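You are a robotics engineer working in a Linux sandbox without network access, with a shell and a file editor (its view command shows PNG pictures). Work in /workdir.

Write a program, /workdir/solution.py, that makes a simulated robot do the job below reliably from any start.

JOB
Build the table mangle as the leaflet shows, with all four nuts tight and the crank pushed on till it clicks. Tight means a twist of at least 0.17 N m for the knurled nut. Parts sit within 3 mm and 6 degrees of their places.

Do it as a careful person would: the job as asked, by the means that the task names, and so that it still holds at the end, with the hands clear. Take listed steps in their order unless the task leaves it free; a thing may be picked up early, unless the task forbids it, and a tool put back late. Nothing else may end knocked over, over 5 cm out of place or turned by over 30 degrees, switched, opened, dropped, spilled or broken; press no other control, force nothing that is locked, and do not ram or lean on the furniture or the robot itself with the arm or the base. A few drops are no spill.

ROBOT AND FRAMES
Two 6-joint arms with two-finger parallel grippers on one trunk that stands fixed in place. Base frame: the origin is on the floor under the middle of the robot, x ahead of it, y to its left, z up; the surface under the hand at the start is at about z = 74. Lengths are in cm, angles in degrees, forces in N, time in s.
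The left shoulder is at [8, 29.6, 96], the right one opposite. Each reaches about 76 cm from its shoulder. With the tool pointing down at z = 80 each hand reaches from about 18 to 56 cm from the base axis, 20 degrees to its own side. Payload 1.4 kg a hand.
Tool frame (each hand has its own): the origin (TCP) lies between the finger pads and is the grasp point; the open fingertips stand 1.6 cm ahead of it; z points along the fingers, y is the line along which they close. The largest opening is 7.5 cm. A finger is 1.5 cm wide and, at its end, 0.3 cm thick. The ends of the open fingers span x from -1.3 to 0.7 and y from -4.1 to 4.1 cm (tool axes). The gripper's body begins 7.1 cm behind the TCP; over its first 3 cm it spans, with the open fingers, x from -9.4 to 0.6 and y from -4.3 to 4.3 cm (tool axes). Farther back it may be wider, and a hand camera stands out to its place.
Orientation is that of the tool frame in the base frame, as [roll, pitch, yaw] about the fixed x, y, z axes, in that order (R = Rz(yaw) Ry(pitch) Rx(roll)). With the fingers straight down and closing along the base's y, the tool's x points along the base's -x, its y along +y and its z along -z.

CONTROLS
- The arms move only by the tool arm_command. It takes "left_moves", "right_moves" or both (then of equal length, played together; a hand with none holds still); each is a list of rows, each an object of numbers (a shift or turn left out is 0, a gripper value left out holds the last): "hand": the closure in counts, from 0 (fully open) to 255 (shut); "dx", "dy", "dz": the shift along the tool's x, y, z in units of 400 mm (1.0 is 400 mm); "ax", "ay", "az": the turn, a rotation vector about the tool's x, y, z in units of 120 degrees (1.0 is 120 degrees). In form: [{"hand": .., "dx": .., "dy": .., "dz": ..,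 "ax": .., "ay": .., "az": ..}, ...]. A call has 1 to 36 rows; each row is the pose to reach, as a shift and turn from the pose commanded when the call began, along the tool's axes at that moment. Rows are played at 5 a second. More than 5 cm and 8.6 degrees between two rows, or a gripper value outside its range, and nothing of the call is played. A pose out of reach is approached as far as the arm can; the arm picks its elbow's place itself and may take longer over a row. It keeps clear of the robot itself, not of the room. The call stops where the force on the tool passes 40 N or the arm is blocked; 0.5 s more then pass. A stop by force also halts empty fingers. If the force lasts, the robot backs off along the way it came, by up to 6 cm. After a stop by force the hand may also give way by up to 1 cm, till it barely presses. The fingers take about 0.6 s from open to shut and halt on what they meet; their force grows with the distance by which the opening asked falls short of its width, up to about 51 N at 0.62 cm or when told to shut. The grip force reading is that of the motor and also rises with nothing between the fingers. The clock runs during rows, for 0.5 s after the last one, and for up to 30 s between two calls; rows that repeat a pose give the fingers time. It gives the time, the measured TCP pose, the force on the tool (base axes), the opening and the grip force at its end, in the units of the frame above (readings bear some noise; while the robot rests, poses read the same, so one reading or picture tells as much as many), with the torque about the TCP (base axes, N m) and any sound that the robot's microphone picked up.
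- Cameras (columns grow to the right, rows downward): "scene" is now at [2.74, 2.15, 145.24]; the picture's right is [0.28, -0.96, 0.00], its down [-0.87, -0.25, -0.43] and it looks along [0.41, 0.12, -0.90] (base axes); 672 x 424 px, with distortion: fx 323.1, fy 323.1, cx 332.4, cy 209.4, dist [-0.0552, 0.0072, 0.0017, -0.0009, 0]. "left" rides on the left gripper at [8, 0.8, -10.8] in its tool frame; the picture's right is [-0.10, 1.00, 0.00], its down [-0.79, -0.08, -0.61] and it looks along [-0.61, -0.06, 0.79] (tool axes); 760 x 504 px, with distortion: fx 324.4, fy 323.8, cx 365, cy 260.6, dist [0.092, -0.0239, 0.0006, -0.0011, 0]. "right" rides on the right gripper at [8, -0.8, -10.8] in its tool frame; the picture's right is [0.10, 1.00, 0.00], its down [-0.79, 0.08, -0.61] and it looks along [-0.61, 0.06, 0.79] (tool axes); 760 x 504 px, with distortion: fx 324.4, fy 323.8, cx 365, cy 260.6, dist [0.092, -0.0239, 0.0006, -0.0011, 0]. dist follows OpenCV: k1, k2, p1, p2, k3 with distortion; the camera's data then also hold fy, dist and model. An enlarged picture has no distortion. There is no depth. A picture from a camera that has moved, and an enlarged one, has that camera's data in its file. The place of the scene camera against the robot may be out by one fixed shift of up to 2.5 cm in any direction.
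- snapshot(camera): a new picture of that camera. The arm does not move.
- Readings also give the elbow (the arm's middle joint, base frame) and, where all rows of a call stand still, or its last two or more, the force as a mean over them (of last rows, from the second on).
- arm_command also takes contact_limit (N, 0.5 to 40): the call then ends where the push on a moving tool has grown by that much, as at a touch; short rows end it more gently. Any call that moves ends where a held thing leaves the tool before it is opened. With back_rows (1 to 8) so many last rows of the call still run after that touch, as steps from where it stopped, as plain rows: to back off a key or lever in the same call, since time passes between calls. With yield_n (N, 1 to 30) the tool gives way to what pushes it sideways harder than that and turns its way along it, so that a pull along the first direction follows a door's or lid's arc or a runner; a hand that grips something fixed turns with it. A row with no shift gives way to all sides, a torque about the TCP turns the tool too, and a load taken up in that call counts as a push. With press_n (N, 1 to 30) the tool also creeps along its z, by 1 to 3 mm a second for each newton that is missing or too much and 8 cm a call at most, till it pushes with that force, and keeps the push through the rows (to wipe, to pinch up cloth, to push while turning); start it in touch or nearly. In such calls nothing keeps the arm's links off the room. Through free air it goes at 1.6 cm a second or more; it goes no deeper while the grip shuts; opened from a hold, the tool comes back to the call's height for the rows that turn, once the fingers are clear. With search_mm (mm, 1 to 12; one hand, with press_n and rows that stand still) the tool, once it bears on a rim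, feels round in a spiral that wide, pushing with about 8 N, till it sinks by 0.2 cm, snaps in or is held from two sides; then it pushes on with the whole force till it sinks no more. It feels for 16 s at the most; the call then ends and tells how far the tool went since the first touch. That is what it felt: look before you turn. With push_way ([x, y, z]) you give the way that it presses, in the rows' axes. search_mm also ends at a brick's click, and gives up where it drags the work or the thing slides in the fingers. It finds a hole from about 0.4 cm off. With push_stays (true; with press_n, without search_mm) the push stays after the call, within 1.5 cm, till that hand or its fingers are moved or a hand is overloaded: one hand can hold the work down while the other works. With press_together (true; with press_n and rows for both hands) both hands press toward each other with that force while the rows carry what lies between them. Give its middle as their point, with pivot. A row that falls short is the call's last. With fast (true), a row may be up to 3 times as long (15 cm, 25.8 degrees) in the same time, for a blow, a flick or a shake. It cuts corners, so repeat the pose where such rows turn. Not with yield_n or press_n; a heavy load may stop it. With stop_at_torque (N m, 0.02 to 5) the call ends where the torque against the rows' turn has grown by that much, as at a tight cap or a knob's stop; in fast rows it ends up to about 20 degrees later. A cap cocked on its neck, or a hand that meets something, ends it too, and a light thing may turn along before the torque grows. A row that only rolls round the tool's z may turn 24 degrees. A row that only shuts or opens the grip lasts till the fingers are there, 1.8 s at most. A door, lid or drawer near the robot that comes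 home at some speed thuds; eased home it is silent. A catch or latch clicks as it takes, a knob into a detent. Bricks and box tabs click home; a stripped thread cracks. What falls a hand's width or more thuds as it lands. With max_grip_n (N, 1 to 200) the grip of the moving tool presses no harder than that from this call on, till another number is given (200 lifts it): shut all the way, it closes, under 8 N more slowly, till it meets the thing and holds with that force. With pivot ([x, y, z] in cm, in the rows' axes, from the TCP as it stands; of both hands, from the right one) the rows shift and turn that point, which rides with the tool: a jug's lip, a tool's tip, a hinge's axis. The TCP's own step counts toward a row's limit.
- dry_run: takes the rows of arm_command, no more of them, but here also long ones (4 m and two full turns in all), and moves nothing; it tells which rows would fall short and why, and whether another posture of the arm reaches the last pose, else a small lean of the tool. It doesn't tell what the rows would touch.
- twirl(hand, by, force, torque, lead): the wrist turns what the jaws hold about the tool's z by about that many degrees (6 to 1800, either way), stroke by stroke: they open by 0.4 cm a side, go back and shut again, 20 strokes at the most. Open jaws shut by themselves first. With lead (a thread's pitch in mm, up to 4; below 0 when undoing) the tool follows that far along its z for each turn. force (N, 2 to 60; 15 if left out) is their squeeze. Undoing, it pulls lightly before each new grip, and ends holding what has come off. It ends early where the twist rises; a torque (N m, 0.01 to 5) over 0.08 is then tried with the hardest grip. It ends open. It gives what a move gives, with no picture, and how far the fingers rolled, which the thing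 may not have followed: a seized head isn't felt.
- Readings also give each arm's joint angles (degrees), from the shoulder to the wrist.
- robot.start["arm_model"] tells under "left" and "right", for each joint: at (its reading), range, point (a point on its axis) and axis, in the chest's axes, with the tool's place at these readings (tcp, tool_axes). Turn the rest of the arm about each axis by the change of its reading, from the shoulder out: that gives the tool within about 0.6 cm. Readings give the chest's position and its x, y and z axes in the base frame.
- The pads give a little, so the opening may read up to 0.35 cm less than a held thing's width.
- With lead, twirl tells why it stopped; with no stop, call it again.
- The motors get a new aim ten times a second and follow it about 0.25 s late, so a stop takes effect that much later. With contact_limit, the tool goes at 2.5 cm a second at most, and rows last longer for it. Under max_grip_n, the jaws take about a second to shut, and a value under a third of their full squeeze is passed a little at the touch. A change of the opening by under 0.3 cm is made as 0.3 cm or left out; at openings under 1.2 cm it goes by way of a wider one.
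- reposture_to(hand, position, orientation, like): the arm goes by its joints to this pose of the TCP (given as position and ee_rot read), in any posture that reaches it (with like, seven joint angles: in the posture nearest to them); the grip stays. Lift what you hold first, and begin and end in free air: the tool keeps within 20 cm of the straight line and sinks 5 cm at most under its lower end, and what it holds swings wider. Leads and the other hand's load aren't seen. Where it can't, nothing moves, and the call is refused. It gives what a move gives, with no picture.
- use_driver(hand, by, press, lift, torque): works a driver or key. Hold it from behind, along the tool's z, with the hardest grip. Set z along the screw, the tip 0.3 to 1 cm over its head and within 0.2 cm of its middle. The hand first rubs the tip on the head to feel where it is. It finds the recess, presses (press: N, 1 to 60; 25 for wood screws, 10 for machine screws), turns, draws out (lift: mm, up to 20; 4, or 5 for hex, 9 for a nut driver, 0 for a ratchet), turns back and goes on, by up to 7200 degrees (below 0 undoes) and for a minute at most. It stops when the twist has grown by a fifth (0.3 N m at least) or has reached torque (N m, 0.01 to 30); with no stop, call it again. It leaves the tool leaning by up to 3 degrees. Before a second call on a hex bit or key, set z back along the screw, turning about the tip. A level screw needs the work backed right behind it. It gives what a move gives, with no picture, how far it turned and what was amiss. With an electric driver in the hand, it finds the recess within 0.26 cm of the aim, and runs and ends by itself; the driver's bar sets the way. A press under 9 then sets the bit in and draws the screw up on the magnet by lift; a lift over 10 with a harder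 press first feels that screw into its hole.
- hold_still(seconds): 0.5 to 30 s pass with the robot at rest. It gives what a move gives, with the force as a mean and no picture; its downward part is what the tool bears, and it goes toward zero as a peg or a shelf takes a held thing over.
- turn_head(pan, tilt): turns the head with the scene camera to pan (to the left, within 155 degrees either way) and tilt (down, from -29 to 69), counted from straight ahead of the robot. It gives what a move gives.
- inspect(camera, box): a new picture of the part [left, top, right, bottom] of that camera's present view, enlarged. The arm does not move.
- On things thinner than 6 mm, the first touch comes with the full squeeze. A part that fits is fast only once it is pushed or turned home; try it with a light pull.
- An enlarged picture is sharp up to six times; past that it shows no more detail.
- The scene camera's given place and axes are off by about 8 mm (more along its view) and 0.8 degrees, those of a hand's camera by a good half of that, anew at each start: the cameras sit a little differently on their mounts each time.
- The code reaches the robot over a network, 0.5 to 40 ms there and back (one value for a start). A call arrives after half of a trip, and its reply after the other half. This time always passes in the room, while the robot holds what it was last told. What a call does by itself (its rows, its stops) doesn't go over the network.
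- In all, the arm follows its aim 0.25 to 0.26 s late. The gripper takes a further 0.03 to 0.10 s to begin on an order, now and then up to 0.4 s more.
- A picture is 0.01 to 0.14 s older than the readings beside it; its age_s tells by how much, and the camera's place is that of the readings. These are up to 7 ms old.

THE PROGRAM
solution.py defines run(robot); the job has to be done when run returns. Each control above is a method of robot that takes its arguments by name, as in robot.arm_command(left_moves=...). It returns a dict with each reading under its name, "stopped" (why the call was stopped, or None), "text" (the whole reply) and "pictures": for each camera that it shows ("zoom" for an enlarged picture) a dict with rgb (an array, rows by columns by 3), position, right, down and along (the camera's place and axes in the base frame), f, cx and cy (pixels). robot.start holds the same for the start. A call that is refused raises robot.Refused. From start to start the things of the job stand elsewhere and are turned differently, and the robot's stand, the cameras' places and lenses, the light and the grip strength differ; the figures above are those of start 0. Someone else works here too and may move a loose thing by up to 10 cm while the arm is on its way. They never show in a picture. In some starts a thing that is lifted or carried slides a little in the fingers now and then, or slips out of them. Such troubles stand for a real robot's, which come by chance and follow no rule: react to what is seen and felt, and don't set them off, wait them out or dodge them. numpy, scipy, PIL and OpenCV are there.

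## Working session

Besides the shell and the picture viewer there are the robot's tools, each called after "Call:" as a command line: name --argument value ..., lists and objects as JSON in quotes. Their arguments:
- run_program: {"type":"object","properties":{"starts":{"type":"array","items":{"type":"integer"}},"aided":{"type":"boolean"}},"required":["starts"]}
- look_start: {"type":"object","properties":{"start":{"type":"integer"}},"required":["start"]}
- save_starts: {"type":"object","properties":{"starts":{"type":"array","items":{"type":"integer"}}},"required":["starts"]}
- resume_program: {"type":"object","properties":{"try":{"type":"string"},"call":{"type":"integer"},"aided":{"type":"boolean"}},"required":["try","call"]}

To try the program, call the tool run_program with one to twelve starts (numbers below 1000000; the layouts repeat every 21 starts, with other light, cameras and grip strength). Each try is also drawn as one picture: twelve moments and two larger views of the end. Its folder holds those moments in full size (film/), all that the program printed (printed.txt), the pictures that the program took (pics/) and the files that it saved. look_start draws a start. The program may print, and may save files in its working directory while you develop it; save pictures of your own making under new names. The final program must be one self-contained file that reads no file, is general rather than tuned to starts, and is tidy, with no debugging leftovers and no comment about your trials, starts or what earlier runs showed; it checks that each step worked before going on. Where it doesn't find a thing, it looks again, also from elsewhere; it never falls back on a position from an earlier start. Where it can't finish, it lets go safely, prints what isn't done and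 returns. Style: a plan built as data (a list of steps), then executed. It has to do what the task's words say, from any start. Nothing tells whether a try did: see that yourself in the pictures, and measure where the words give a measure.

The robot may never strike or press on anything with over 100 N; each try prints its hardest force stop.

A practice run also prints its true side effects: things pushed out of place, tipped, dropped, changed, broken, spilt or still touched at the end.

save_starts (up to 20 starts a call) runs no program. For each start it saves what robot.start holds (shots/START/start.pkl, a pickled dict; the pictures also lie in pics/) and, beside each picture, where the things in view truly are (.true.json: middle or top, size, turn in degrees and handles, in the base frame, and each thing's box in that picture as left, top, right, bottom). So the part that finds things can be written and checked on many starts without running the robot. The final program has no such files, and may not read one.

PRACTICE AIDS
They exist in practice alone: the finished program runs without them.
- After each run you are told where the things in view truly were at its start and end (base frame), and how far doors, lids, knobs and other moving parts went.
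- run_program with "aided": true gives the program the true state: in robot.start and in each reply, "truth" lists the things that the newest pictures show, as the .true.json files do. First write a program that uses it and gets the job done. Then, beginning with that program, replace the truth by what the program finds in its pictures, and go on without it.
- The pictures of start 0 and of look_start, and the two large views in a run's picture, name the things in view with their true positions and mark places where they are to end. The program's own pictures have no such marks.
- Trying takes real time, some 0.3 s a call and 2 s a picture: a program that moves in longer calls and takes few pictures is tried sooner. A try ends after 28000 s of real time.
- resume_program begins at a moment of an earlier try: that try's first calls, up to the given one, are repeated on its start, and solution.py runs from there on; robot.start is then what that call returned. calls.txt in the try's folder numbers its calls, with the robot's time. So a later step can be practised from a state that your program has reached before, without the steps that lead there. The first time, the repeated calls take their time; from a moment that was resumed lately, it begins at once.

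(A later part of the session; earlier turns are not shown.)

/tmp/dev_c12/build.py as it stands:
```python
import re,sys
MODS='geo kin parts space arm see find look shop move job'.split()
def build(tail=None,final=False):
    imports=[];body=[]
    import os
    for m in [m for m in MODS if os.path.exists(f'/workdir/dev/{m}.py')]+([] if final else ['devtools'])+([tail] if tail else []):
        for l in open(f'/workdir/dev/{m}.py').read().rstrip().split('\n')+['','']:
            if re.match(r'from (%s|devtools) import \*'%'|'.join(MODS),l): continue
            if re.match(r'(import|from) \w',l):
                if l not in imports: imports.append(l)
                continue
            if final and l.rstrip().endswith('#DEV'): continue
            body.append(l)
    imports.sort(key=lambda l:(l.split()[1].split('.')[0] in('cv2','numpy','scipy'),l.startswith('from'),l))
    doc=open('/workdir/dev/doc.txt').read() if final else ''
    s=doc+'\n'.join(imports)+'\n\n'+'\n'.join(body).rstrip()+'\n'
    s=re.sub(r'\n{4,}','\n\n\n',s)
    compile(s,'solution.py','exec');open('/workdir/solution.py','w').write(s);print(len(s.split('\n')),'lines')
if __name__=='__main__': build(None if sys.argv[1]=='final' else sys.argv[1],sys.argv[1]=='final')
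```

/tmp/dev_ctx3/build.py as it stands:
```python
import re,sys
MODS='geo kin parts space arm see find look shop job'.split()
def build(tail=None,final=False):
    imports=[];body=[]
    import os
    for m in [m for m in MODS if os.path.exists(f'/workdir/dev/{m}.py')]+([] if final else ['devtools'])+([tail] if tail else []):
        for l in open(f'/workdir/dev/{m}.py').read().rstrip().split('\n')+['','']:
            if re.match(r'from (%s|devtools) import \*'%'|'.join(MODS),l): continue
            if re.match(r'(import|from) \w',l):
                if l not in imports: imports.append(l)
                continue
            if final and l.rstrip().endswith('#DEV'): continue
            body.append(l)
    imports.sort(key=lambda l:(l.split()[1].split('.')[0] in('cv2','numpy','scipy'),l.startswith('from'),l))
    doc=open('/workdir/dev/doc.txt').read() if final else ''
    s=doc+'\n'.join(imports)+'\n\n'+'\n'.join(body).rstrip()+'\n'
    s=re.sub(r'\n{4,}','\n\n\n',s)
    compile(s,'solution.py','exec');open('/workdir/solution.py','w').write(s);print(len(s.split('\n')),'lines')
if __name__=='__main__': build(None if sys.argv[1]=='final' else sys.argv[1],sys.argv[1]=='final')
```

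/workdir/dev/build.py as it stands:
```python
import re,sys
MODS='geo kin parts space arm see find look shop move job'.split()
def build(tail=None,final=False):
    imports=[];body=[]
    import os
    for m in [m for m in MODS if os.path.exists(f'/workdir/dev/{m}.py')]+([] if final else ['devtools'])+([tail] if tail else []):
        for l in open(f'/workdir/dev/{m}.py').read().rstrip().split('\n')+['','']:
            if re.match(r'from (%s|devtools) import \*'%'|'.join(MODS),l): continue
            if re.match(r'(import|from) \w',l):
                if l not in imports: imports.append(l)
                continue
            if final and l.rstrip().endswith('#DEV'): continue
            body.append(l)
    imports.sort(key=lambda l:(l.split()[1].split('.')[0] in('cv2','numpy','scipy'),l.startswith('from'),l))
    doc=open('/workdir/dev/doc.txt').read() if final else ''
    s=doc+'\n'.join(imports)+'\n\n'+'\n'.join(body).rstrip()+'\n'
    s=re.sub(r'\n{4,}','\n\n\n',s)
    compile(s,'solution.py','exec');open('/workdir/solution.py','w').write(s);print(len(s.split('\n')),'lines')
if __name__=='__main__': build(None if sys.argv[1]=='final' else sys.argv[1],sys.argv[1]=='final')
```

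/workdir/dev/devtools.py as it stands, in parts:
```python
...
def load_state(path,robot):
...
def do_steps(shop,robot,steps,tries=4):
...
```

```bash
cd /workdir/dev; cat job.py
```

```text
from move import *
from contextlib import suppress

# ---------------------------------------------------------------- the plan

class Step:
    """Something to do with a part: its place in the frame, the way that it comes from, and how far out along it it enters.

    A part is let go at one of its release lengths, with the fingers opened by spare, in any of its free turns.
    It goes in straight, unless it has a path: motions, each with a level force."""

    def __init__(self, action, kind, place, entry, way=UP, releases=(0.,), spare=1., path=(), turns=(np.eye(4),),
                 leeway=(0.6, 0.5, 5.)):
        self.action, self.kind, self.place, self.entry, self.way = action, kind, place, entry, np.array(way, float)
        self.releases, self.spare, self.path, self.turns, self.leeway = releases, spare, path, turns, leeway

    def home(self, place):
        """The part's right place, in the turn that is nearest to some pose."""
        if len(self.turns) > 1:
            return self.place @ turn_x(heading(place[1:3, 1]))
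        return self.kind.nearest(self.place, place)

    def seats(self, place):
        """The poses in which a part may have come to sit: anywhere on its way in, and a large one also canted."""
        home, shape = self.home(place), self.kind.shape
        lengths = np.arange(-THREAD * (self.kind is NUT), self.entry + 0.5, 0.3)
        seats = [shift(*self.way * length) @ home @ turn for length in lengths for turn in self.turns]
        if not self.kind.small and len(self.turns) == 1:
            seats += [raised(home, length / 2) @ turn(sign * math.degrees(length / 2 / half)) for length in lengths[1:] for sign in (1, -1)
                      for turn, half in ((turn_y, shape.hi[0]), (turn_x, shape.hi[1])) if length < 0.4 * half]
        return seats

    def misfit(self, place):
        """How far a pose stands out along the way in, lies beside it, and is tilted."""
        home = self.home(place)
        shifts = apply(place, self.kind.shape.corners) - apply(home, self.kind.shape.corners)
        return (shifts @ self.way).max(), np.linalg.norm(np.cross(shifts.mean(0), self.way)), gap(place, home)[1]


ENDS = (CHEEK, -CHEEK)
STUDS = [(x, y) for x in ENDS for y in (STUD, -STUD)]
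DRIVE_AXIS, TOP_AXIS, NUT_SEAT, THREAD = 8.2, 13.15, 20.12, 0.6
CRANK_PLACE, HUB_END, HANDLE, HANDLE_RADIUS = shift(15.1, 0, DRIVE_AXIS), (2.92, 0, 0), (6.5, 0, -5.7), 1.45
SHAFT_TIP, HUB_TIP, FLOAT = 14.4, 18.25, 0.18
# The pan goes between its ribs with one corner first, is pushed against the end rib, then against the side rib, and laid flat.
PAN_CORNER = shift(10, -2.75, BASE_TOP)
ROCKING = [(PAN_CORNER @ shift(x, y, z) @ turn_y(pitch) @ turn_x(roll) @ inv(PAN_CORNER), force) for x, y, z, pitch, roll, *force in
           [(-0.45, 0.45, 0.85, 4, 9, 0, 0), (-0.45, 0.45, 0, 4, 9, 0, 0), (0, 0.45, 0, 3.5, 9, 3.5, 0), (0, 0.45, 0.22, 3, 9, 3.5, 0),
            (0, 0.45, 0.1, 0, 9, 3.5, 0), (0, 0, 0.05, 0, 9, 2.5, -4), (0, 0, 0.27, 0, 9, 2.5, -4), (0, 0, 0.12, 0, 0, 2.5, -4),
            (0, 0, -0.2, 0, 0, 1, -2), (0, 0, -0.2, 0, 0, 0, 0)]]
PLAN = [Step('set_up', FRAME, np.eye(4), 0.),
        Step('fit', PAN, shift(z=BASE_TOP), 0.5, path=ROCKING, leeway=(0.26, 0.3, 3.5)),
        *[Step('fit', WOOD, shift(x, 0, SLOT_FLOOR), 10.65, releases=(7., 7.7, 8.4, 9.1)) for x in ENDS],
        Step('fit', DRIVE_ROLLER, shift(z=DRIVE_AXIS), 8.85),
        Step('fit', TOP_ROLLER, shift(z=TOP_AXIS), 3.9),
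        *[Step('fit', BRASS, shift(x, 0, 13.5), 2.75, releases=(0.8, 1.4)) for x in ENDS],
        *[Step('fit', SPRING, shift(x, 0, 16.5), 1.2, spare=0.8, leeway=(0.7, 0.6, 10.)) for x in ENDS],
        Step('fit', RAIL, shift(z=SPACER_TOP), 2.1),
        *[step for x, y in STUDS for step in (Step('fit', NUT, shift(x, y, NUT_SEAT + THREAD), 0.7, releases=(0.1,), leeway=(0.55, 0.3, 8.)),
                                              Step('tighten', NUT, shift(x, y, NUT_SEAT), THREAD, spare=1.1))],
        *[Step('fit', BOARD, shift(0, y, BRACKET_TOP), 1.5, releases=(0., 0.7), spare=0.7, leeway=(0.45, 0.5, 5.))
          for y in (BOARD_PEG, -BOARD_PEG)],
        Step('fit', CRANK, CRANK_PLACE, 2.1, way=(1, 0, 0), releases=(0.5,), turns=ABOUT_X, leeway=(1.7, 0.5, 8.)),
        Step('click', CRANK, CRANK_PLACE, 2.1, way=(1, 0, 0), turns=ABOUT_X),
        Step('centre', DRIVE_ROLLER, shift(z=DRIVE_AXIS), 0.),
        Step('hang', CRANK, CRANK_PLACE, 0.)]
PRESSED = (WOOD, BRASS, DRIVE_ROLLER, TOP_ROLLER, RAIL, BOARD)
HOVER, BRINK, PECK, POKE_RUN_UP = 1.2, 0.35, 0.14, 4.
PECKS = [[(0, 0)], [(0, 0), (-1, 0), (1, 0), (-2, 0), (2, 0)], [(0, -1), (0, 1), (-3, 0), (3, 0)], [(-1, -1), (1, 1), (-1, 1), (1, -1)],
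         [(-4, 0), (4, 0), (0, -2), (0, 2)]]
PITCH, LEAST_STROKE, LONGEST_STROKE = 0.1, 60., 112.5
RUNNING_GRIP, SEATING_TWIST, TIGHT_TWIST, LEAST_TWIST = 25., 0.18, 0.36, 0.28


def step_for(kind):
    """The first step that deals with a part of some kind."""
    return next(step for step in PLAN if step.kind is kind)


# ---------------------------------------------------------------- fitting the parts

class Fitter(Mover):
    """Fits parts into the frame."""

    def gauge(self, arm, first):
        """Measures the frame and the held part in the same pictures."""
        thing = arm.held
        thing.T = arm.T @ arm.in_hand
        views = [self.pictured(arm, thing, 2.5)] + ([arm.look()] if thing.kind.small else [])
        if not any(self.see_held(arm, views, slide) for slide in (0.12, 0.5, 1.2)[first:]):
            raise Trouble(f'the {thing.kind.name} is not to be made out in the fingers')
        side = self.side_view(thing)
        if self.see_frame(views, 0.4 if first else 0.12, side, arm) < 0.25:
            raise Astray('the frame is not where it was')
        if first and side and not thing.kind.small:
            self.see_held(arm, views + side, 0.4)
            self.see_frame(views, 0.12, side, arm)

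    def on_way(self, arm, step, place, length):
        """The pose of the tool with its part some length out from its place."""
        return self.frame.T @ shift(*step.way * length) @ place @ inv(arm.in_hand)

    def length_out(self, arm, step, place):
        return step.way @ (inv(self.frame.T) @ arm.T @ arm.in_hand - place)[:3, 3]

    def approach(self, arm, step, place):
        """Carries the held part to where its way in begins, far enough out for the errors of the map."""
        lengths = step.entry + HOVER + np.arange(0, 6.1, 0.75)
        q, room = arm.joints(np.array([self.on_way(arm, step, place, length) for length in lengths]))
        clear = arm.free(q, self.relief(), arm.opening, 1.2, apply(arm.in_hand, step.kind.skin), shy=False)
        self.go(arm, self.on_way(arm, step, place, lengths[np.argmax(clear | (np.r_[room[1:], 0] < 4))]))

    def align(self, arm, step, place, release):
        """Brings the held part to the brink of its way in, till the pictures ask for no more change."""
        length, first = max(step.entry + HOVER, self.length_out(arm, step, place)), None
        for _ in range(6):
            before = self.on_way(arm, step, place, length)
            if first:
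                self.set_frame(first[0])
                arm.in_hand = first[1]
            self.gauge(arm, not first)
            distance, angle = gap(before @ arm.in_hand, self.on_way(arm, step, place, length) @ arm.in_hand)
            change = distance + math.radians(angle) * step.kind.shape.radius
            trace('align', step.kind.name, length, change, untwist(inv(self.frame.T @ place) @ arm.held.T) * UNITS, 'sag', arm.sag * UNITS)  #DEV
            if not first:
                self.check_room(arm, step, place, release)
            elif change < 0.15:
                break
            if change > 0.6:
                arm.reach(self.on_way(arm, step, place, length), 0.5)
            if not first and length < step.entry + HOVER + 1.6:
                first = self.frame.T, arm.in_hand
            length = step.entry + (BRINK if first else HOVER)
            arm.reach(self.on_way(arm, step, place, length), 0.3 if first else 0.8)

    def lower(self, arm, step, place, release):
        """Takes the held part along its way to where it is let go. Returns whether it got there."""
        if step.path:
            for motion, force in step.path:
                if arm.push(self.frame.T @ motion @ place @ inv(twist(arm.sag) @ arm.in_hand), self.frame.T[:3, :2] @ force):
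                    return False
                trace('rock', untwist(inv(self.frame.T @ step.place) @ arm.T @ arm.in_hand @ inv(place) @ step.place) * UNITS, np.array(arm['wrist_force']) @ self.frame.T[:3, :3])  #DEV
            trace('rocked', untwist(inv(self.frame.T @ place) @ arm.T @ arm.in_hand) * UNITS, np.array(arm['wrist_force']))  #DEV
            return self.length_out(arm, step, place) < 0.6
        length, end = step.entry + BRINK, release - 0.12
        while length > end:
            length = max(end, length - (0.9 if length > step.entry - 1 or length < 2 else 2.))
            arm.feel(self.on_way(arm, step, place, length), 0.2 if length > step.entry - 1 else 0.4, 22.)
            trace('lower', length, untwist(inv(self.frame.T @ place) @ arm.T @ arm.in_hand) * UNITS, np.array(arm['wrist_force']))  #DEV
            if self.length_out(arm, step, place) > length + 0.25 and not self.is_in(arm, step, place, release):
                return False
        return True

    def is_in(self, arm, step, place, release):
        """Whether the held part is at the end of its way, as far as the arm's readings tell."""
        return self.length_out(arm, step, place) < release + min(0.5, (step.entry - release) / 2)

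    def check_room(self, arm, step, place, release):
        """Raises Trouble if the hand would meet the frame on the way in, as the part lies in the fingers."""
        motions = [shift(*step.way * length) for length in np.arange(release, step.entry + 1, 0.7)] + [motion for motion, _ in step.path]
        room = min(FRAME.shape.distance(apply(motion @ place @ inv(arm.in_hand), hand(arm.opening)[2])).min() for motion in motions)
        trace('room', room)  #DEV
        if room < 0:
            raise Trouble(f'the {step.kind.name} lies badly in the fingers')

    def insert(self, arm, step, place, release):
        """Puts the held part in; where it catches, draws it back and tries a little to one side."""
        self.approach(arm, step, place)
        for pecks in PECKS:
            self.check_grip(arm)
            self.align(arm, step, place, release)
            sideways = unit(np.cross(step.way, (arm.held.centre - (arm.T @ arm.mount)[:3, 3]) @ self.frame.T[:3, :3]))
            for a, b in pecks:
                aim = shift(*PECK * (a * np.cross(sideways, step.way) + b * sideways)) @ place
                if a or b:
                    arm.reach(self.on_way(arm, step, aim, step.entry + BRINK), 0.3)
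                if self.lower(arm, step, aim, release):
                    with suppress(Trouble):
                        self.gauge(arm, False)
                    trace('in?', untwist(inv(self.frame.T @ place) @ arm.T @ arm.in_hand) * UNITS)  #DEV
                    if step.path or self.is_in(arm, step, place, release):
                        return
                arm.reach(self.on_way(arm, step, aim, step.entry + HOVER), 0.6)
        raise Trouble(f'the {step.kind.name} does not go in')

    def try_stud(self, arm, step, place):
        """Makes sure that a held nut bears on the thread of its stud."""
        arm.glide([raised(arm.aim, -0.65)] * 2, 0.2, contact_limit=16.)
        trace('stud', self.length_out(arm, step, place), np.array(arm['wrist_force']))  #DEV
        if self.length_out(arm, step, place) < -0.45:
            raise Trouble('the nut has missed its stud')
        arm.move(arm.T @ inv(twist(arm.sag)))

    def see_fitted(self, arm, thing, step):
        """Measures where a part has come to sit. Returns the score of the fit and the pose in the frame's coordinates."""
        views = [arm.look()] + ([self.pictured(arm, thing, 2.)] if thing.kind.small else [])
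        side = self.side_view(thing)
        if self.see_frame(views, 0.3, side, arm, thing) < 0.25:
            raise Astray('the frame is not where it was')
        starts = list(self.frame.T @ step.seats(thing.place))
        hold = stiffness(0.2, (2. if len(step.turns) == 1 else 10., 2., 2.))
        score, T, _ = best_fit(views + side, thing.shape, starts, hold, 0.1 if len(step.turns) == 1 else 0.3, self.cover(thing), 6, 0.04)
        trace('fitted', thing.kind.name, score, untwist(inv(self.frame.T @ step.home(inv(self.frame.T) @ T)) @ T) * UNITS, view=views[-1], items=[(thing.shape, T)])  #DEV
        return score, inv(self.frame.T) @ T

    def assign(self, thing, place):
        thing.place, thing.T = place, self.frame.T @ place

    def look_at(self, thing):
        """Brings a hand's camera to where it has a good view of a fitted part. Returns the arm."""
        return self.visit(apply(thing.T, thing.kind.skin[::1 + len(thing.kind.skin) // 20]), 16, 26) or self.left

    def verify(self, arm, thing, step):
        """Checks that a part sits in its place, and presses it down if it has stuck on its way there.

        Otherwise the part counts as loose again, and Trouble is raised."""
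        misfits = []
        for attempt in range(3):
            arm = arm if arm and not attempt else self.look_at(thing)
            score, place = self.see_fitted(arm, thing, step)
            trace('verify', score, step.misfit(place))  #DEV
            misfits += [step.misfit(place)] * bool(score > 0.4)
            if score > 0.4 and np.less([misfits[-1], np.median(misfits, 0)], step.leeway).all():
                self.assign(thing, place if thing.kind is CRANK else step.home(place))
                return
            if attempt == 1 and score > 0.4 and thing.kind in PRESSED:
                self.assign(thing, place)
                top = np.r_[apply(place, thing.shape.centre)[:2], apply(place, thing.shape.corners)[:, 2].max()]
                with suppress(NoGrip):
                    self.poke(top, -step.way, 7.)
                    misfits.clear()
        thing.place, thing.T = None, self.frame.T @ place
        if score < 0.4:
            self.lose(thing, arm)
        raise Trouble(f'the {thing.kind.name} does not sit in its place')

    def poke_for(self, spot, way, relief, n=12000):
        """The cost, the arm and the tool's pose that suit best to press on a spot with the shut fingertips.

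        The spot, the way of the push and the pose are given in the frame's coordinates."""
        F, options = self.frame.T, []
        pointing = unit(way + 0.7 * self.rng.normal(size=(n, 3)))
        poses = fingertip_poses(np.array(spot), pointing[pointing @ way > 0], self.rng)
        for arm in self.arms:
            T = poses[arm.joints(F @ poses)[1] > 6][:500]
            q, room = arm.joints(np.array([F @ shift(*-way * length) @ T for length in np.linspace(0.8, POKE_RUN_UP, 3)]))
< truncated lines 247-251 >
...rn min(options, key=lambda o: o[0], default=(np.inf, None, None))

    def poke(self, spot, way, most, depth=2.):
        """Presses on a spot of the assembly harder and harder, till something clicks or the fingertips have gone some depth."""
        cost, arm, T = self.poke_for(spot, way, self.relief())
        if arm is None:
            raise NoGrip('no hand gets to where it has to press')
        trace('poke', arm.side, cost, T[:3, 2], T[:3, 0], depth)  #DEV
        self.go(arm, self.frame.T @ shift(*-way * POKE_RUN_UP) @ T, 0.)
        self.see_frame([arm.look()], 0.5)
        arm.reach(self.frame.T @ shift(*-way) @ T)
        direction, clicked, force, gone = self.frame.T[:3, :3] @ way, arm.clicked, 0., -1.
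        arm.feel(self.frame.T @ T)
        for _ in range(30):
            off = (inv(self.frame.T) @ arm.T - T)[:3, 3]
            trace('poked', force, -direction @ arm['wrist_force'], off, gap(self.frame.T @ T, arm.T)[1], arm.clicked)  #DEV
            force, gone = force + 2.5 * (off @ way < gone + 0.1), off @ way
            if arm.clicked != clicked or force > most or gone > depth - 0.05 or np.linalg.norm(np.cross(off, way)) > 1.2:
                break
            if arm.push(self.frame.T @ shift(*way * min(gone + 0.25, depth)) @ T, force * direction):
                break
        arm.push(arm.T, 0 * UP)
        arm.move(self.frame.T @ shift(*-way * POKE_RUN_UP) @ T, 1.)
        arm.settle()

    def adjust(self, measure, leeway, most):
        """Pokes at the assembly till a measure, which gives the spot, the way and the distance to go, is within some leeway."""
        extra, last = 0., None
        for _ in range(5):
            spot, way, distance = measure()
            if distance < leeway:
                return
            extra, last = extra + 0.15 if last is not None and last @ way > 0 else 0., way
            self.poke(spot, way, most, distance + extra)
        raise Trouble('a part does not stay where it is pushed')

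    def set_up(self, step):
        """Puts the frame within reach, and lets its x point to the end at which the crank is better fitted."""
        self.place_frame()
        roller, crank = step_for(DRIVE_ROLLER), step_for(CRANK)
        rollers, poses, costs = self.find(DRIVE_ROLLER), self.frame.T @ HALF_TURN, []
        for T in poses:
            self.set_frame(T)
            relief = self.relief(*self.of_kind(*PARTS[1:]))
            cost = [self.poke_for(apply(CRANK_PLACE, HUB_END), -crank.way, relief)[0], 20., 20.,
                    self.poke_for((-SHAFT_TIP, 0, DRIVE_AXIS), crank.way, relief)[0] / 2]
            with suppress(NoGrip):
                cost[1] = self.legs_for(rollers, list(self.stations(roller, relief)))[3]
            with suppress(NoGrip):
                cost[2] = cheapest(list(self.stations(crank, relief)))[0].costs.min()
            swing = apply(T @ CRANK_PLACE @ np.array(ABOUT_X), CRANK.skin)
            costs.append(np.minimum(cost, 20).sum() + 20 * (not relief.clear(swing, 0.5, 0).all()))
            trace('crank end', level(T), np.array(cost), costs[-1])  #DEV
        self.set_frame(poses[np.argmin(costs)])

    def click(self, step):
        """Presses the crank home."""
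        crank = self.fitted_before(step)
        if not self.left.clicked:
            self.poke(apply(crank.place, HUB_END), -step.way, 30.)
        self.verify(None, crank, PLAN[PLAN.index(step) - 1])
        if not self.left.clicked:
            raise Trouble('the crank does not click')

    def crank_swing(self):
        """Where, which way and how far the crank's handle has to be pushed to hang straight down."""
        step = step_for(CRANK)
        crank = self.fitted(step)
        score, place = self.see_fitted(self.look_at(crank), crank, step)
        if score < 0.35:
            raise Trouble('the crank is not to be made out')
        self.assign(crank, place)
        angle = heading(place[1:3, 1])
        way = turn_x(angle - np.clip(angle, -30, 30) / 2)[:3, 1] * -np.sign(angle)
        trace('swing', angle)  #DEV
        return apply(place, HANDLE) - HANDLE_RADIUS * way, way, math.radians(min(30, abs(angle))) * -HANDLE[2]

    def hang(self, step):
        """Turns the crank till it hangs straight down."""
        self.adjust(self.crank_swing, 0.4, 12.)

    def end_float(self):
        """Where, which way and how far the roller that has slid most along its axis has to be pushed back."""
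        steps, floats = [step_for(DRIVE_ROLLER), step_for(TOP_ROLLER)], []
        tips = np.vstack([apply(self.frame.T @ step.place, ring(circle(0.6), 0, -SHAFT_TIP - 0.3)[::3]) for step in steps])
        arm = self.visit(tips, 16, 24) or self.left
        views = [arm.look(tips, 3.), arm.look()]
        if self.see_frame(views, 0.4, self.side_view(), arm) < 0.25:
            raise Astray('the frame is not where it was')
        for step in steps:
            starts = [self.frame.T @ shift(x) @ step.place for x in np.arange(-0.45, 0.46, 0.15)]
            score, T, _ = best_fit(views[:1], SHAFT_END, starts, stiffness((0.3, 0.05, 0.05), 0.1), 0.06, self.cover(self.fitted(step)), 4, 0.035)
            trace('float', score, (inv(self.frame.T) @ T)[:3, 3], view=views[0], items=[(SHAFT_END, T)])  #DEV
            if score < 0.35:
                raise Trouble(f'the end of the {step.kind.name} is not to be made out')
            floats.append((inv(self.frame.T) @ T)[0, 3])
        k = int(abs(floats[0]) < FLOAT)
        tip = -SHAFT_TIP if floats[k] < 0 else (HUB_TIP, SHAFT_TIP)[k]
        return apply(steps[k].place, (tip + floats[k], 0, 0)), np.array([-np.sign(floats[k]), 0, 0]), abs(floats[k])

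    def centre(self, step):
        """Pushes the rollers back to the middle, from where the push on the crank has slid them."""
        self.adjust(self.end_float, FLOAT, 20.)

    def stations(self, step, relief):
        """The poses at which the part of a step may be let go, each with its release length."""
        stations, F = {}, self.frame.T
        for k, release in enumerate(step.releases):
            motions = [shift(*step.way * length) for length in np.linspace(0, step.entry + HOVER - release, 4)]
            motions += [raised(motion, 0.8) for motion, _ in step.path]
            if step.action == 'tighten':
                motions += [shift(z=length) @ step.place @ turn_z(-angle) @ inv(step.place)
                            for length in (0, step.entry) for angle in np.linspace(0, LEAST_STROKE, 3)]
            for turn in step.turns:
                T = F @ shift(*step.way * release) @ step.place @ turn
                stations[Station(step.kind, T, self.arms, relief, F @ motions @ inv(F), step.spare, k)] = release
        return stations

    def find(self, kind):
        """The loose things of some kind; what is missing is looked for first."""
        self.take_stock([kind])
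        loose = [t for t in self.of_kind(kind) if t.place is None]
        if not loose:
            self.seen[:] = False
            raise Trouble(f'no {kind.name} is to be seen')
        return [t for t in loose if self.in_frame(t)] or loose

    def fit(self, step):
        """Fetches a part, puts it in its place, lets go and checks how it sits."""
        arm, thing = None, self.fitted(step)
        if thing is None:
            things = self.find(step.kind)
            stations = self.stations(step, self.relief(*things))
            arm, station, T = self.fetch(things, list(stations))
            thing, place = arm.held, shift(*-step.way * stations[station]) @ inv(self.frame.T) @ T
            self.left.clicked = self.right.clicked = False
            self.insert(arm, step, place, stations[station])
            if step.kind is NUT:
                self.try_stud(arm, step, place)
            arm.open(arm.width + step.spare)
            arm.held = None
            self.assign(thing, place)
            arm.withdraw(raised(arm.aim, 3))
        self.verify(arm, thing, step)

    def fitted(self, step):
        """The part that has been put in the place of a step, or None."""
        placed = [t for t in self.of_kind(step.kind) if t.place is not None]
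        return next((t for t in placed if np.linalg.norm((t.place - step.place)[:2, 3]) < 2.5), None)

    def fitted_before(self, step):
        """The part that the step before has fitted; that step is done again if the part has come loose."""
        if self.fitted(step) is None:
            self.fit(PLAN[PLAN.index(step) - 1])
        return self.fitted(step)

    def stroke_angles(self, arm, step, place, relief):
        """The angles about its stud through which a nut can be turned in one stroke."""
        angles = np.arange(-LONGEST_STROKE, LONGEST_STROKE + 1, 7.5)
        q, room = arm.joints(np.array([[self.on_way(arm, step, place @ turn_z(-a), length) for a in angles] for length in (0, step.entry)]))
        ok = ((room > 4) & arm.free(q, relief, arm.width + step.spare, shy=False)).all(0)
        ok |= (angles >= 0) & (angles <= LEAST_STROKE)
        stretch = np.cumsum(~ok)
        angles = angles[ok & (stretch == stretch[len(angles) // 2])]
        return angles[np.abs(angles - np.median(angles) - 1) <= LONGEST_STROKE / 2 + 3.7]

    def see_nut(self, arm, nut, step, length, careful=False):
        """Measures how far a nut on its stud stands over its seat."""
        views = [self.pictured(arm, nut, 3.5)]
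        side = self.side_view(nut) if careful else []
        self.see_frame(views + [arm.look()] if careful else views, 0.3 if careful else 0.1, side, arm)
        views += side
        starts = [self.frame.T @ shift(z=length + dz) @ step.place for dz in np.arange(-0.6, 0.61, 0.2)]
        score, T, _ = best_fit(views, nut.shape, starts, stiffness((0.005, 0.005, 0.3), 0.2), 0.07, self.cover(nut), 3, 0.035)
        length = (inv(self.frame.T @ step.place) @ T)[2, 3]
        trace('nut', score, length, view=views[0], items=[(nut.shape, T)])  #DEV
        if score < 0.4:
            arm.withdraw(raised(arm.aim, 3))
            self.verify(None, nut, PLAN[PLAN.index(step) - 1])
            raise Trouble('the nut is not to be made out on its stud')
        self.assign(nut, shift(z=max(length, 0)) @ step.place)
        return length

    def try_twist(self, arm, poses):
        """Turns a nut by small steps with the hardest grip till it resists as a tight one. Returns the greatest twist."""
        arm.close()
        twists = []
        for T in between(poses[0], poses[4], 1., 2.5):
            arm.move([T] * 2)
            twists.append(arm['torque'][2])
            if twists[-1] > TIGHT_TWIST or len(twists) > 3 and max(twists) < SEATING_TWIST:
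                break
        trace('twists', np.array(twists))  #DEV
        return np.mean(sorted(twists)[-2:])

    def tighten(self, step):
        """Runs a nut down its stud stroke by stroke, and turns it tight."""
        nut = self.fitted_before(step)
        relief = self.relief(nut)
        station, k, turn, g = cheapest(list(self.stations(step, relief)))
        arm, place = self.arms[k], step.place @ NUT.turns[turn]
        arm.in_hand, arm.width = inv(NUT.grips[g]), NUT.widths[g]
        angles, opening = self.stroke_angles(arm, step, place, relief), arm.width + step.spare
        self.go(arm, self.on_way(arm, step, place, step.entry + HOVER + 0.6), opening)
        length = self.see_nut(arm, nut, step, (nut.place - step.place)[2, 3], True)
        arm.reach(self.on_way(arm, step, place, length))
        arm.sweep_through([self.on_way(arm, step, place @ turn_z(-a), length) for a in angles[angles <= 0][::-1]])
        seated, advance = False, PITCH * np.ptp(angles) / 360
        for count in range(int(2 * THREAD / advance)):
            if count % 5 == 0 or seated:
                length = self.see_nut(arm, nut, step, length)
            poses = [self.on_way(arm, step, place @ turn_z(-a), max(0, length) - 0.04) for a in angles]
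            if gap(arm.aim, poses[0])[0] > 0.08:
                arm.move(poses[0])
            if (seated or length < -0.12) and self.try_twist(arm, poses) > LEAST_TWIST and length < 0.22:
                arm.move(arm.T)
                arm.open(opening)
                arm.withdraw(raised(arm.aim, 3))
                return
            now = int(np.argmin([gap(T, arm.aim)[1] for T in poses]))
            seated = arm.sweep_through(poses[now:], 255, max_grip_n=RUNNING_GRIP, stop_at_torque=SEATING_TWIST)
            trace('stroke', length, untwist(inv(poses[-1]) @ arm.T) * UNITS, np.array(arm['wrist_force']), arm['torque'][2], arm['width'])  #DEV
            now = int(np.argmin([gap(T, arm.aim)[1] for T in poses]))
            arm.sweep_through(poses[now::-1], closure_for(opening))
            length -= advance
        raise Trouble('the nut does not come tight')

    def recover(self, trouble):
        """Gets the hands clear and empty after a trouble."""
        for arm in self.arms:
            if arm.held:
                with suppress(Trouble):
                    self.check_grip(arm)
            arm.back_off(self.relief())
            if arm.held:
                arm.shunned.append(arm.destination)
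                self.put_down(arm)
        if isinstance(trouble, Astray):
            self.refind_frame()
            self.follow_frame(self.look_at(self.frame), 1.5)

    def persist(self, action, *arguments, tries=24):
        """Does something, and begins it again after each trouble."""
        last = None
        for _ in range(tries):
            try:
                if last:
                    self.recover(last)
                return action(*arguments)
            except (Trouble, self.robot.Refused, ValueError) as trouble:
                trace('TROUBLE', trouble if isinstance(trouble, Trouble) else traceback.format_exc())  #DEV
                last = trouble
        raise Trouble(last)

    def prepare(self):
        """Maps the table, and learns the errors of the arms and their cameras."""
        self.persist(self.map_table, tries=3)
        for arm, count in zip(self.arms, (9, 7)):
            arm.find_mount()
            self.persist(self.calibrate, arm, count, tries=3)
            self.persist(self.park, arm)
        self.persist(self.survey)
        self.persist(self.sweep, PARTS)

    def clear_hands(self):
        """Lets go of everything safely, and takes the hands away from the work."""
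        with suppress(Trouble):
            self.persist(self.recover, None, tries=3)
        for arm in self.arms:
            with suppress(Trouble):
                self.persist(self.park, arm, 60, tries=3)


def run(robot):
    fitter, steps = Fitter(robot), list(PLAN)
    try:
        fitter.prepare()
        while steps:
            fitter.persist(getattr(fitter, steps[0].action), steps[0])
            steps.pop(0)
    except Trouble as trouble:
        print(f'Gave up: {trouble}. Not done: ' + ', '.join(f'{step.action} ({step.kind.name})' for step in steps) + '.')
    else:
        print('The mangle is built.')
    fitter.clear_hands()
```

```bash
cd /workdir/dev; cat devtools.py; cat u1.py; grep STATE ../runs/044_start38/log.txt | head -3; nproc; cat > e13.py <<'E'
from devtools import *
@guarded
def run(robot):
    shop=load_state('044_start38/state_0.pkl',robot)
    do_steps(shop,robot,[1],2)
E
python3 build.py e13
```

```text
from job import *
import pickle,time,os,traceback,io,json
np.set_printoptions(precision=2,suppress=True,linewidth=200)
UNITS=np.array([1,1,1,57.3,57.3,57.3])
DEV=dict(log=None,n=0,calls=0,t0=time.time(),robot=None)
def overlay(view,items):
    img=view.rgb.copy()
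    for sh,T in items:
        t=Trace(view,sh,T,.1,in_sight(view,sh,T,(),700))
        for u,c in zip(t.uv,t.contour): cv2.circle(img,tuple(int(a) for a in np.round(u*16)),10,(0,255,0) if c else (0,255,255),-1,cv2.LINE_AA,4)
    return img
def trace(*a,view=None,items=()):
    if DEV['log'] is None: DEV['log']=open('log.txt','w');os.makedirs('dbg',exist_ok=True)
    def f(x):
        if isinstance(x,(float,np.floating)): return '%.2f'%x
        if isinstance(x,tuple): return '('+' '.join(map(f,x))+')'
        if isinstance(x,np.ndarray) and x.ndim==1: return '['+' '.join('%.2f'%v for v in x)+']'
        return str(x)
    s='c%d %s'%(DEV['calls'],' '.join(map(f,a)))
    if view is not None:
        DEV['n']+=1;s+=' #%d'%DEV['n'];cv2.imwrite('dbg/%03d.jpg'%DEV['n'],overlay(view,items)[...,::-1],[1,85])
        pickle.dump(dict(call=getattr(view,'call',None),T=view.T,f=view.f,c=view.c,tool=getattr(view,'tool',None),width=getattr(view,'width',None),items=[T for _,T in items],text=s),open('dbg/%03d.pkl'%DEV['n'],'wb'))
    print(s,file=DEV['log'],flush=True)
class Counted:
    def __init__(s,r): s._r=r;s.start=r.start;s.Refused=r.Refused;s.truth={}
    def __getattr__(s,name):
        f=getattr(s._r,name)
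        def g(**k):
            r=f(**k);DEV['calls']+=1;s.last=r
            if r.get('truth'): s.truth=r['truth']
            if r.get('stopped') or name in('twirl',) or any(w in r.get('text','') for w in('sound','click','thud','crack','heard','short','reach','clear','itself')): trace('REPLY',name,{a:b for a,b in k.items() if 'moves' not in a},' | '.join(l for l in r['text'].split('\n') if not l.startswith(('left_','right_','chest','head','truth','left joints','right joints')))[:600])
            return r
        return g
_look=Arm.look
def _look2(self,*a,**k):
    v=_look(self,*a,**k);v.call=DEV['calls'];v.width=self.opening;return v
Arm.look=_look2
NAMES={'mangle frame':FRAME,'coil spring':SPRING,'wide peg board':PEG_BOARD,**{k.name:k for k in PARTS}}
def from_truth(t):
    k=NAMES[t['name']];c=np.array(t['centre'])
    R=turn_z(t['yaw']-90) if 'roller' in k.name else turn_z(t['yaw'])
    return Thing(k,shift(*c)@R@shift(*-k.shape.centre))
class _P(pickle.Pickler):
    def persistent_id(s,o):
        if isinstance(o,Kind): return ('kind',o.name)
        if isinstance(o,Counted): return ('robot',0)
        if isinstance(o,Shape):
            for k in PARTS+FIXTURES:
                if k.shape is o: return ('shape',k.name)
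        if isinstance(o,type) and o.__module__==Shop.__module__: return ('class',o.__name__)
        if isinstance(o,dict) and 'pictures' in o and 'text' in o: return ('reply',0)
def save_state(shop,tag):
    shop.left.take_reply(shop.robot.hold_still(seconds=0.5))
    with open('state_%s.pkl'%tag,'wb') as f:
        _P(f).dump((DEV['calls'],shop))
    trace('STATE',tag,'t=%.0f'%shop.left.reply['t'],'real=%.0f'%(time.time()-DEV['t0']))
def load_state(path,robot):
    class U(pickle.Unpickler):
        def persistent_load(s,p):
            K={k.name:k for k in PARTS+FIXTURES}
            return {'kind':lambda:K[p[1]],'shape':lambda:K[p[1]].shape,'robot':lambda:robot,'class':lambda:globals()[p[1]],'reply':lambda:robot.start}[p[0]]()
    DEV['calls'],shop=U(open('/workdir/runs/'+path,'rb')).load();shop.__class__=Fitter;DEV['shop']=shop
    shop.dropped=getattr(shop,'dropped',False);shop.frame_in_scene=getattr(shop,'frame_in_scene',np.eye(4))
    for a in shop.arms: a.shunned=getattr(a,'shunned',[]);a.clicked=getattr(a,'clicked',False);a.measured=reading_pose(robot.start,a.side) if a.side+'_position' in robot.start else a.measured
    if len(shop.left.errors)!=len(ERROR_MEAN):
        for a in shop.arms: a.errors=ERROR_MEAN*ERROR_SIGNS[a.side]
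        shop.carry(fit_errors(shop.arms,shop.sightings))
    return shop
def upright(shop):
    for t in shop.of_kind(WOOD):
        if t.T[2,2]<-.5: t.T=WOOD.turned_over(t.T)
REC=[]
_play=Arm.play
def _play2(self,commands,*a,**k):
    r=_play(self,commands,*a,**k)
    REC.append((DEV['calls'],self.side,np.array(commands[-1]),self.measured,np.array(self['wrist_force']),np.array(self['torque']),self['width'],r))
    return r
Arm.play=_play2
def guarded(f):
    def run(robot):
        robot=Counted(robot)
        try: f(robot)
        except Exception: trace(traceback.format_exc())
        pickle.dump(REC,open('rec.pkl','wb'));trace('END real=%.0f'%(time.time()-DEV['t0']))
    return run
def dbg_view(run,n):
    import glob
    d=glob.glob('/workdir/runs/%03d_*'%run)[0];m=pickle.load(open(d+'/dbg/%03d.pkl'%n,'rb'))
    js=[(f,json.load(open(f))) for f in sorted(glob.glob(d+'/pics/*_zoom.json'))]
    ref=cv2.imread(d+'/dbg/%03d.jpg'%n).astype(float)
    c=[(np.abs(cv2.imread(f[:-4]+'png')-ref).mean(),f,j) for f,j in js if abs(j['f']-m['f'])<.6 and abs(j['cx']-m['c'][0])<.6 and abs(j['cy']-m['c'][1])<.6]
    _,f,j=min(c,key=lambda x:x[0]);v=View(dict(j,rgb=cv2.imread(f[:-4]+'png')[...,::-1]),m['T'])
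    v.tool,v.items,v.width,v.file=m['tool'],m['items'],m['width'],f
    if v.tool is not None: v.cover=[(hand(v.width)[0],v.tool,.12)]
    return v
def truth(robot,*names,fresh=True):
    t=robot.snapshot(camera='scene')['truth'] if fresh else robot.truth;F=[x for x in t if x['name']=='mangle frame'][0];c=np.array(F['centre'])-(0,0,10.7)
    yaw=F['yaw'] if 'shop' not in DEV or abs(wrap(F['yaw']-level(DEV['shop'].frame.T)[2]))<90 else F['yaw']+180
    for x in t:
        if any(n in x['name'] for n in names):
            p=apply(turn_z(-yaw),np.array(x['centre'])-c)
            if abs(p[1])<11 and abs(p[0])<26: trace('  TRUE',x['name'],p,wrap(x['yaw']-yaw),'tilt',x.get('tilt'),np.array(x.get('foot_top_z',[74,74]))-74)
def frame_truth(shop,T):
    if not shop.robot.truth: return []
    F=[x for x in shop.robot.snapshot(camera='scene')['truth'] if x['name']=='mangle frame'][0];c=apply(T,FRAME.shape.centre)
    return ['TRUE',np.array(F['centre'])-c,(F['yaw']-level(T)[2]+90)%180-90,'tilt',F.get('tilt')]
_gauge=Fitter.gauge
def _gauge2(self,arm,first):
    _gauge(self,arm,first);t=self.robot.truth;th=arm.held
    F=[x for x in t if x['name']=='mangle frame'] if t else []
    c=[x for x in t if NAMES.get(x['name']) is th.kind] if F else []
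    if c:
        F=F[0];yaw=F['yaw']+180*(abs(wrap(F['yaw']-level(self.frame.T)[2]))>90);mine=apply(inv(self.frame.T),th.centre)
        e=min([mine-apply(turn_z(-yaw),np.array(x['centre'])-F['centre']+(0,0,10.7)) for x in c],key=np.linalg.norm);trace('  ERR',th.kind.name,e,'tilt',np.degrees(np.arccos(abs(th.T[2,2]))),[x.get('tilt') for x in c])
Fitter.gauge=_gauge2
def do_steps(shop,robot,steps,tries=4):
    for i in steps:
        trace('STEP',i,PLAN[i].action,PLAN[i].kind.name)
        try: shop.persist(getattr(shop,PLAN[i].action),PLAN[i],tries=tries)
        except Exception as e:
            trace('FAILED',i,traceback.format_exc() if not isinstance(e,Trouble) else e)
            try: shop.recover(e)
            except Exception: trace(traceback.format_exc())
            if i<6: raise
        if robot.truth and i: truth(robot,PLAN[i].kind.name,*['roller','crank']*(i>20))
        save_state(shop,str(i))
import builtins
from h1 import *
class R: start={}
def st(path):
    shop=load_state(path,R)
    for a in shop.arms: a.reply={a.side+'_width':7.5}
    return shop
def rec(run):
    return pickle.load(open('/workdir/runs/'+run+'/rec.pkl','rb'))
def why(arm,q,relief,opening=7.5,margin=0.):
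    T,balls=arm.pose(q),chain(arm.side,q)[1];_,fp,bp=hand(opening)
    def sl(X,r,ab=None): return float((X[...,2]-(r if ab is None else ab)-relief.under(X,r)).min())
    mine=np.concatenate([balls,apply(T,HAND_BALLS)],-2)
    return dict(f=sl(apply(T,fp),.1+margin),b=sl(balls,4.2+min(margin,1)),h=sl(apply(T,bp),.35+margin+min(margin,.25),.3+margin),lim=np.minimum(q-RANGES[:,0],RANGES[:,1]-q).min(),shy=np.linalg.norm(mine[:,None]-arm.other.balls(),axis=-1).min())
c124 STATE map t=291 real=554
c165 STATE 0 t=364 real=642
c295 STATE 1 t=546 real=909
2
3340 lines
```

Call:
resume_program --try "044_start38" --call 165 --aided true

```text
start 38: the program ran to its end; ended at 445 s after 45 calls; force stops 0; side effects: none; picture: runs/045_start38/film.png
truly, at the start (base frame, cm): mangle frame middle [38.7, 53.9, 84.7], turned -54.0 degrees; drip pan middle [-8.6, 75.0, 75.0], turned -16.0 degrees; drive roller middle [18.1, 64.5, 77.4], turned 134.0 degrees; top roller middle [11.0, 69.8, 77.4], turned -46.0 degrees; wooden bearing middle [39.7, 11.8, 75.1], turned -156.0 degrees; brass bearing middle [51.4, 35.5, 76.1], turned 160.0 degrees; coil spring middle [57.7, 2.7, 75.3], turned 97.0 degrees; feed board middle [54.1, 23.0, 74.6], turned -45.0 degrees; wooden bearing middle [64.3, 3.5, 75.1], turned 49.0 degrees; brass bearing middle [43.4, 17.0, 77.0], turned -64.0 degrees; coil spring middle [66.6, 9.0, 75.3], turned 122.0 degrees; feed board middle [64.2, 32.9, 74.6], turned -48.0 degrees; top rail middle [25.0, 41.5, 75.9], turned -50.0 degrees; knurled nut middle [73.2, 13.8, 74.8], turned 43.0 degrees; knurled nut middle [50.3, 0.6, 74.8], turned 117.0 degrees; knurled nut middle [62.3, 25.8, 74.8], turned -102.0 degrees
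truly, at the end (base frame, cm): mangle frame middle [36.7, 52.1, 84.7], turned -49.0 degrees; drip pan middle [36.7, 52.2, 76.4], turned -49.0 degrees; drive roller middle [18.1, 64.5, 77.4], turned 134.0 degrees; top roller middle [11.0, 69.8, 77.4], turned -46.0 degrees; wooden bearing middle [39.7, 11.8, 75.1], turned -156.0 degrees; brass bearing middle [51.4, 35.5, 76.1], turned 160.0 degrees; coil spring middle [57.7, 2.7, 75.3], turned 97.0 degrees; feed board middle [54.1, 23.0, 74.6], turned -45.0 degrees; wooden bearing middle [64.3, 3.5, 75.1], turned 49.0 degrees; brass bearing middle [43.4, 17.0, 77.0], turned -64.0 degrees; coil spring middle [66.6, 9.0, 75.3], turned 122.0 degrees; feed board middle [64.2, 32.9, 74.6], turned -48.0 degrees; top rail middle [25.0, 41.5, 75.9], turned -50.0 degrees; knurled nut middle [73.2, 13.8, 74.8], turned 43.0 degrees; knurled nut middle [50.3, 0.6, 74.8], turned 117.0 degrees; knurled nut middle [62.3, 25.8, 74.8], turned -102.0 degrees
```

```bash
cd /workdir; W=170 ./L 045_start38 0 400 ' (sided|room|rest|side|missing|small|frame) ' | tail -45
```

```text
c165 STEP 1 fit drip pan
c165 legs drip pan 1 .60 left leans 0 0 [-8.73 75.42 74.99] [36.73 52.21 75.40]
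c169 refine drip pan .35 [-.18 .01 .02] 1.02 #1
c169 confirm drip pan .64 1.00
c172 refine drip pan .38 [-.01 0 .05] 1.13 #2
c174 gripped drip pan 5.45 51.00 [.06 -.05 -.11 -.01 .26 -.22]
c179 held drip pan .59 [-.06 -.01 -.11 .02 -.51 .07] #3
c180 held drip pan .50 [.35 -.01 -.27 -.05 -.67 -.03] #6
c180   ERR drip pan [.12 .16 .14] tilt .66 [0]
c180 align drip pan 7.64 .72 [-.32 .41 8.04 -.18 -.42 -.98] 
c185 held drip pan .65 [.36 0 -.19 0 -1.03 .06] #9
c186 held drip pan .59 [.46 -.01 -.26 -.04 -.77 -.02] #12
c186   ERR drip pan [-.02 .08 .23] tilt .70 [0]
c186 align drip pan 1.70 .17 [-.01 .07 1.83 -.04 -.25 .19] 
c189 held drip pan .57 [.49 0 -.25 -.10 -1.18 .05] #15
c190   ERR drip pan [-.06 .09 .16] tilt .65 [0]
c190 align drip pan .85 .12 [.08 .10 .76 -.18 -.14 .44] 
c192 rock [-.38 .31 1.85 8.73 4.12 -.01] [.63 1.17 -.32]
c193 rock [-.48 .39 1.31 8.93 4.11 -.12] [.08 1.19 3.98]
c194 rock [.13 .39 1.10 8.84 3.34 .04] [-4.42 -1.39 4.43]
c195 rock [.08 .40 1.10 8.84 3.12 -.14] [-1.84 -1.05 .02]
c196 rock [.07 .39 .65 8.87 .42 .16] [-1.62 1.96 1.08]
c197 rock [-.02 -.11 .63 8.78 .53 .35] [.30 5.08 2.33]
c198 rock [-.01 -.10 .71 8.88 .43 .36] [-.78 5.21 1.14]
c200 rock [.03 -.16 .23 -.26 .16 .40] [-2.03 1.78 .98]
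c201 rock [-.04 -.09 .14 -.26 .46 .41] [.54 1.90 7.27]
c202 rock [-.10 -.01 .12 -.06 .56 .20] [.79 2.34 6.77]
c202 rocked [-.10 -.01 .12 -.06 .56 .20] [-2.20 -.90 6.80]
c203 held drip pan .51 [.51 .01 -.22 -.07 -1.49 .07] #18
c204   ERR drip pan [-.07 .12 .21] tilt 1.09 [0]
c204 in? [.01 .05 .21 -.29 -.67 .46]
c208 fitted drip pan .64 [.05 -.05 .06 -.22 -.37 .01] #23
c208 verify .64 (0.13 .06 .43)
c209   TRUE drip pan [.08 -.07 2.40] -180 tilt 0 [1.40 3.40]
c210 STATE 1 t=445 real=347
c210 END real=347
```

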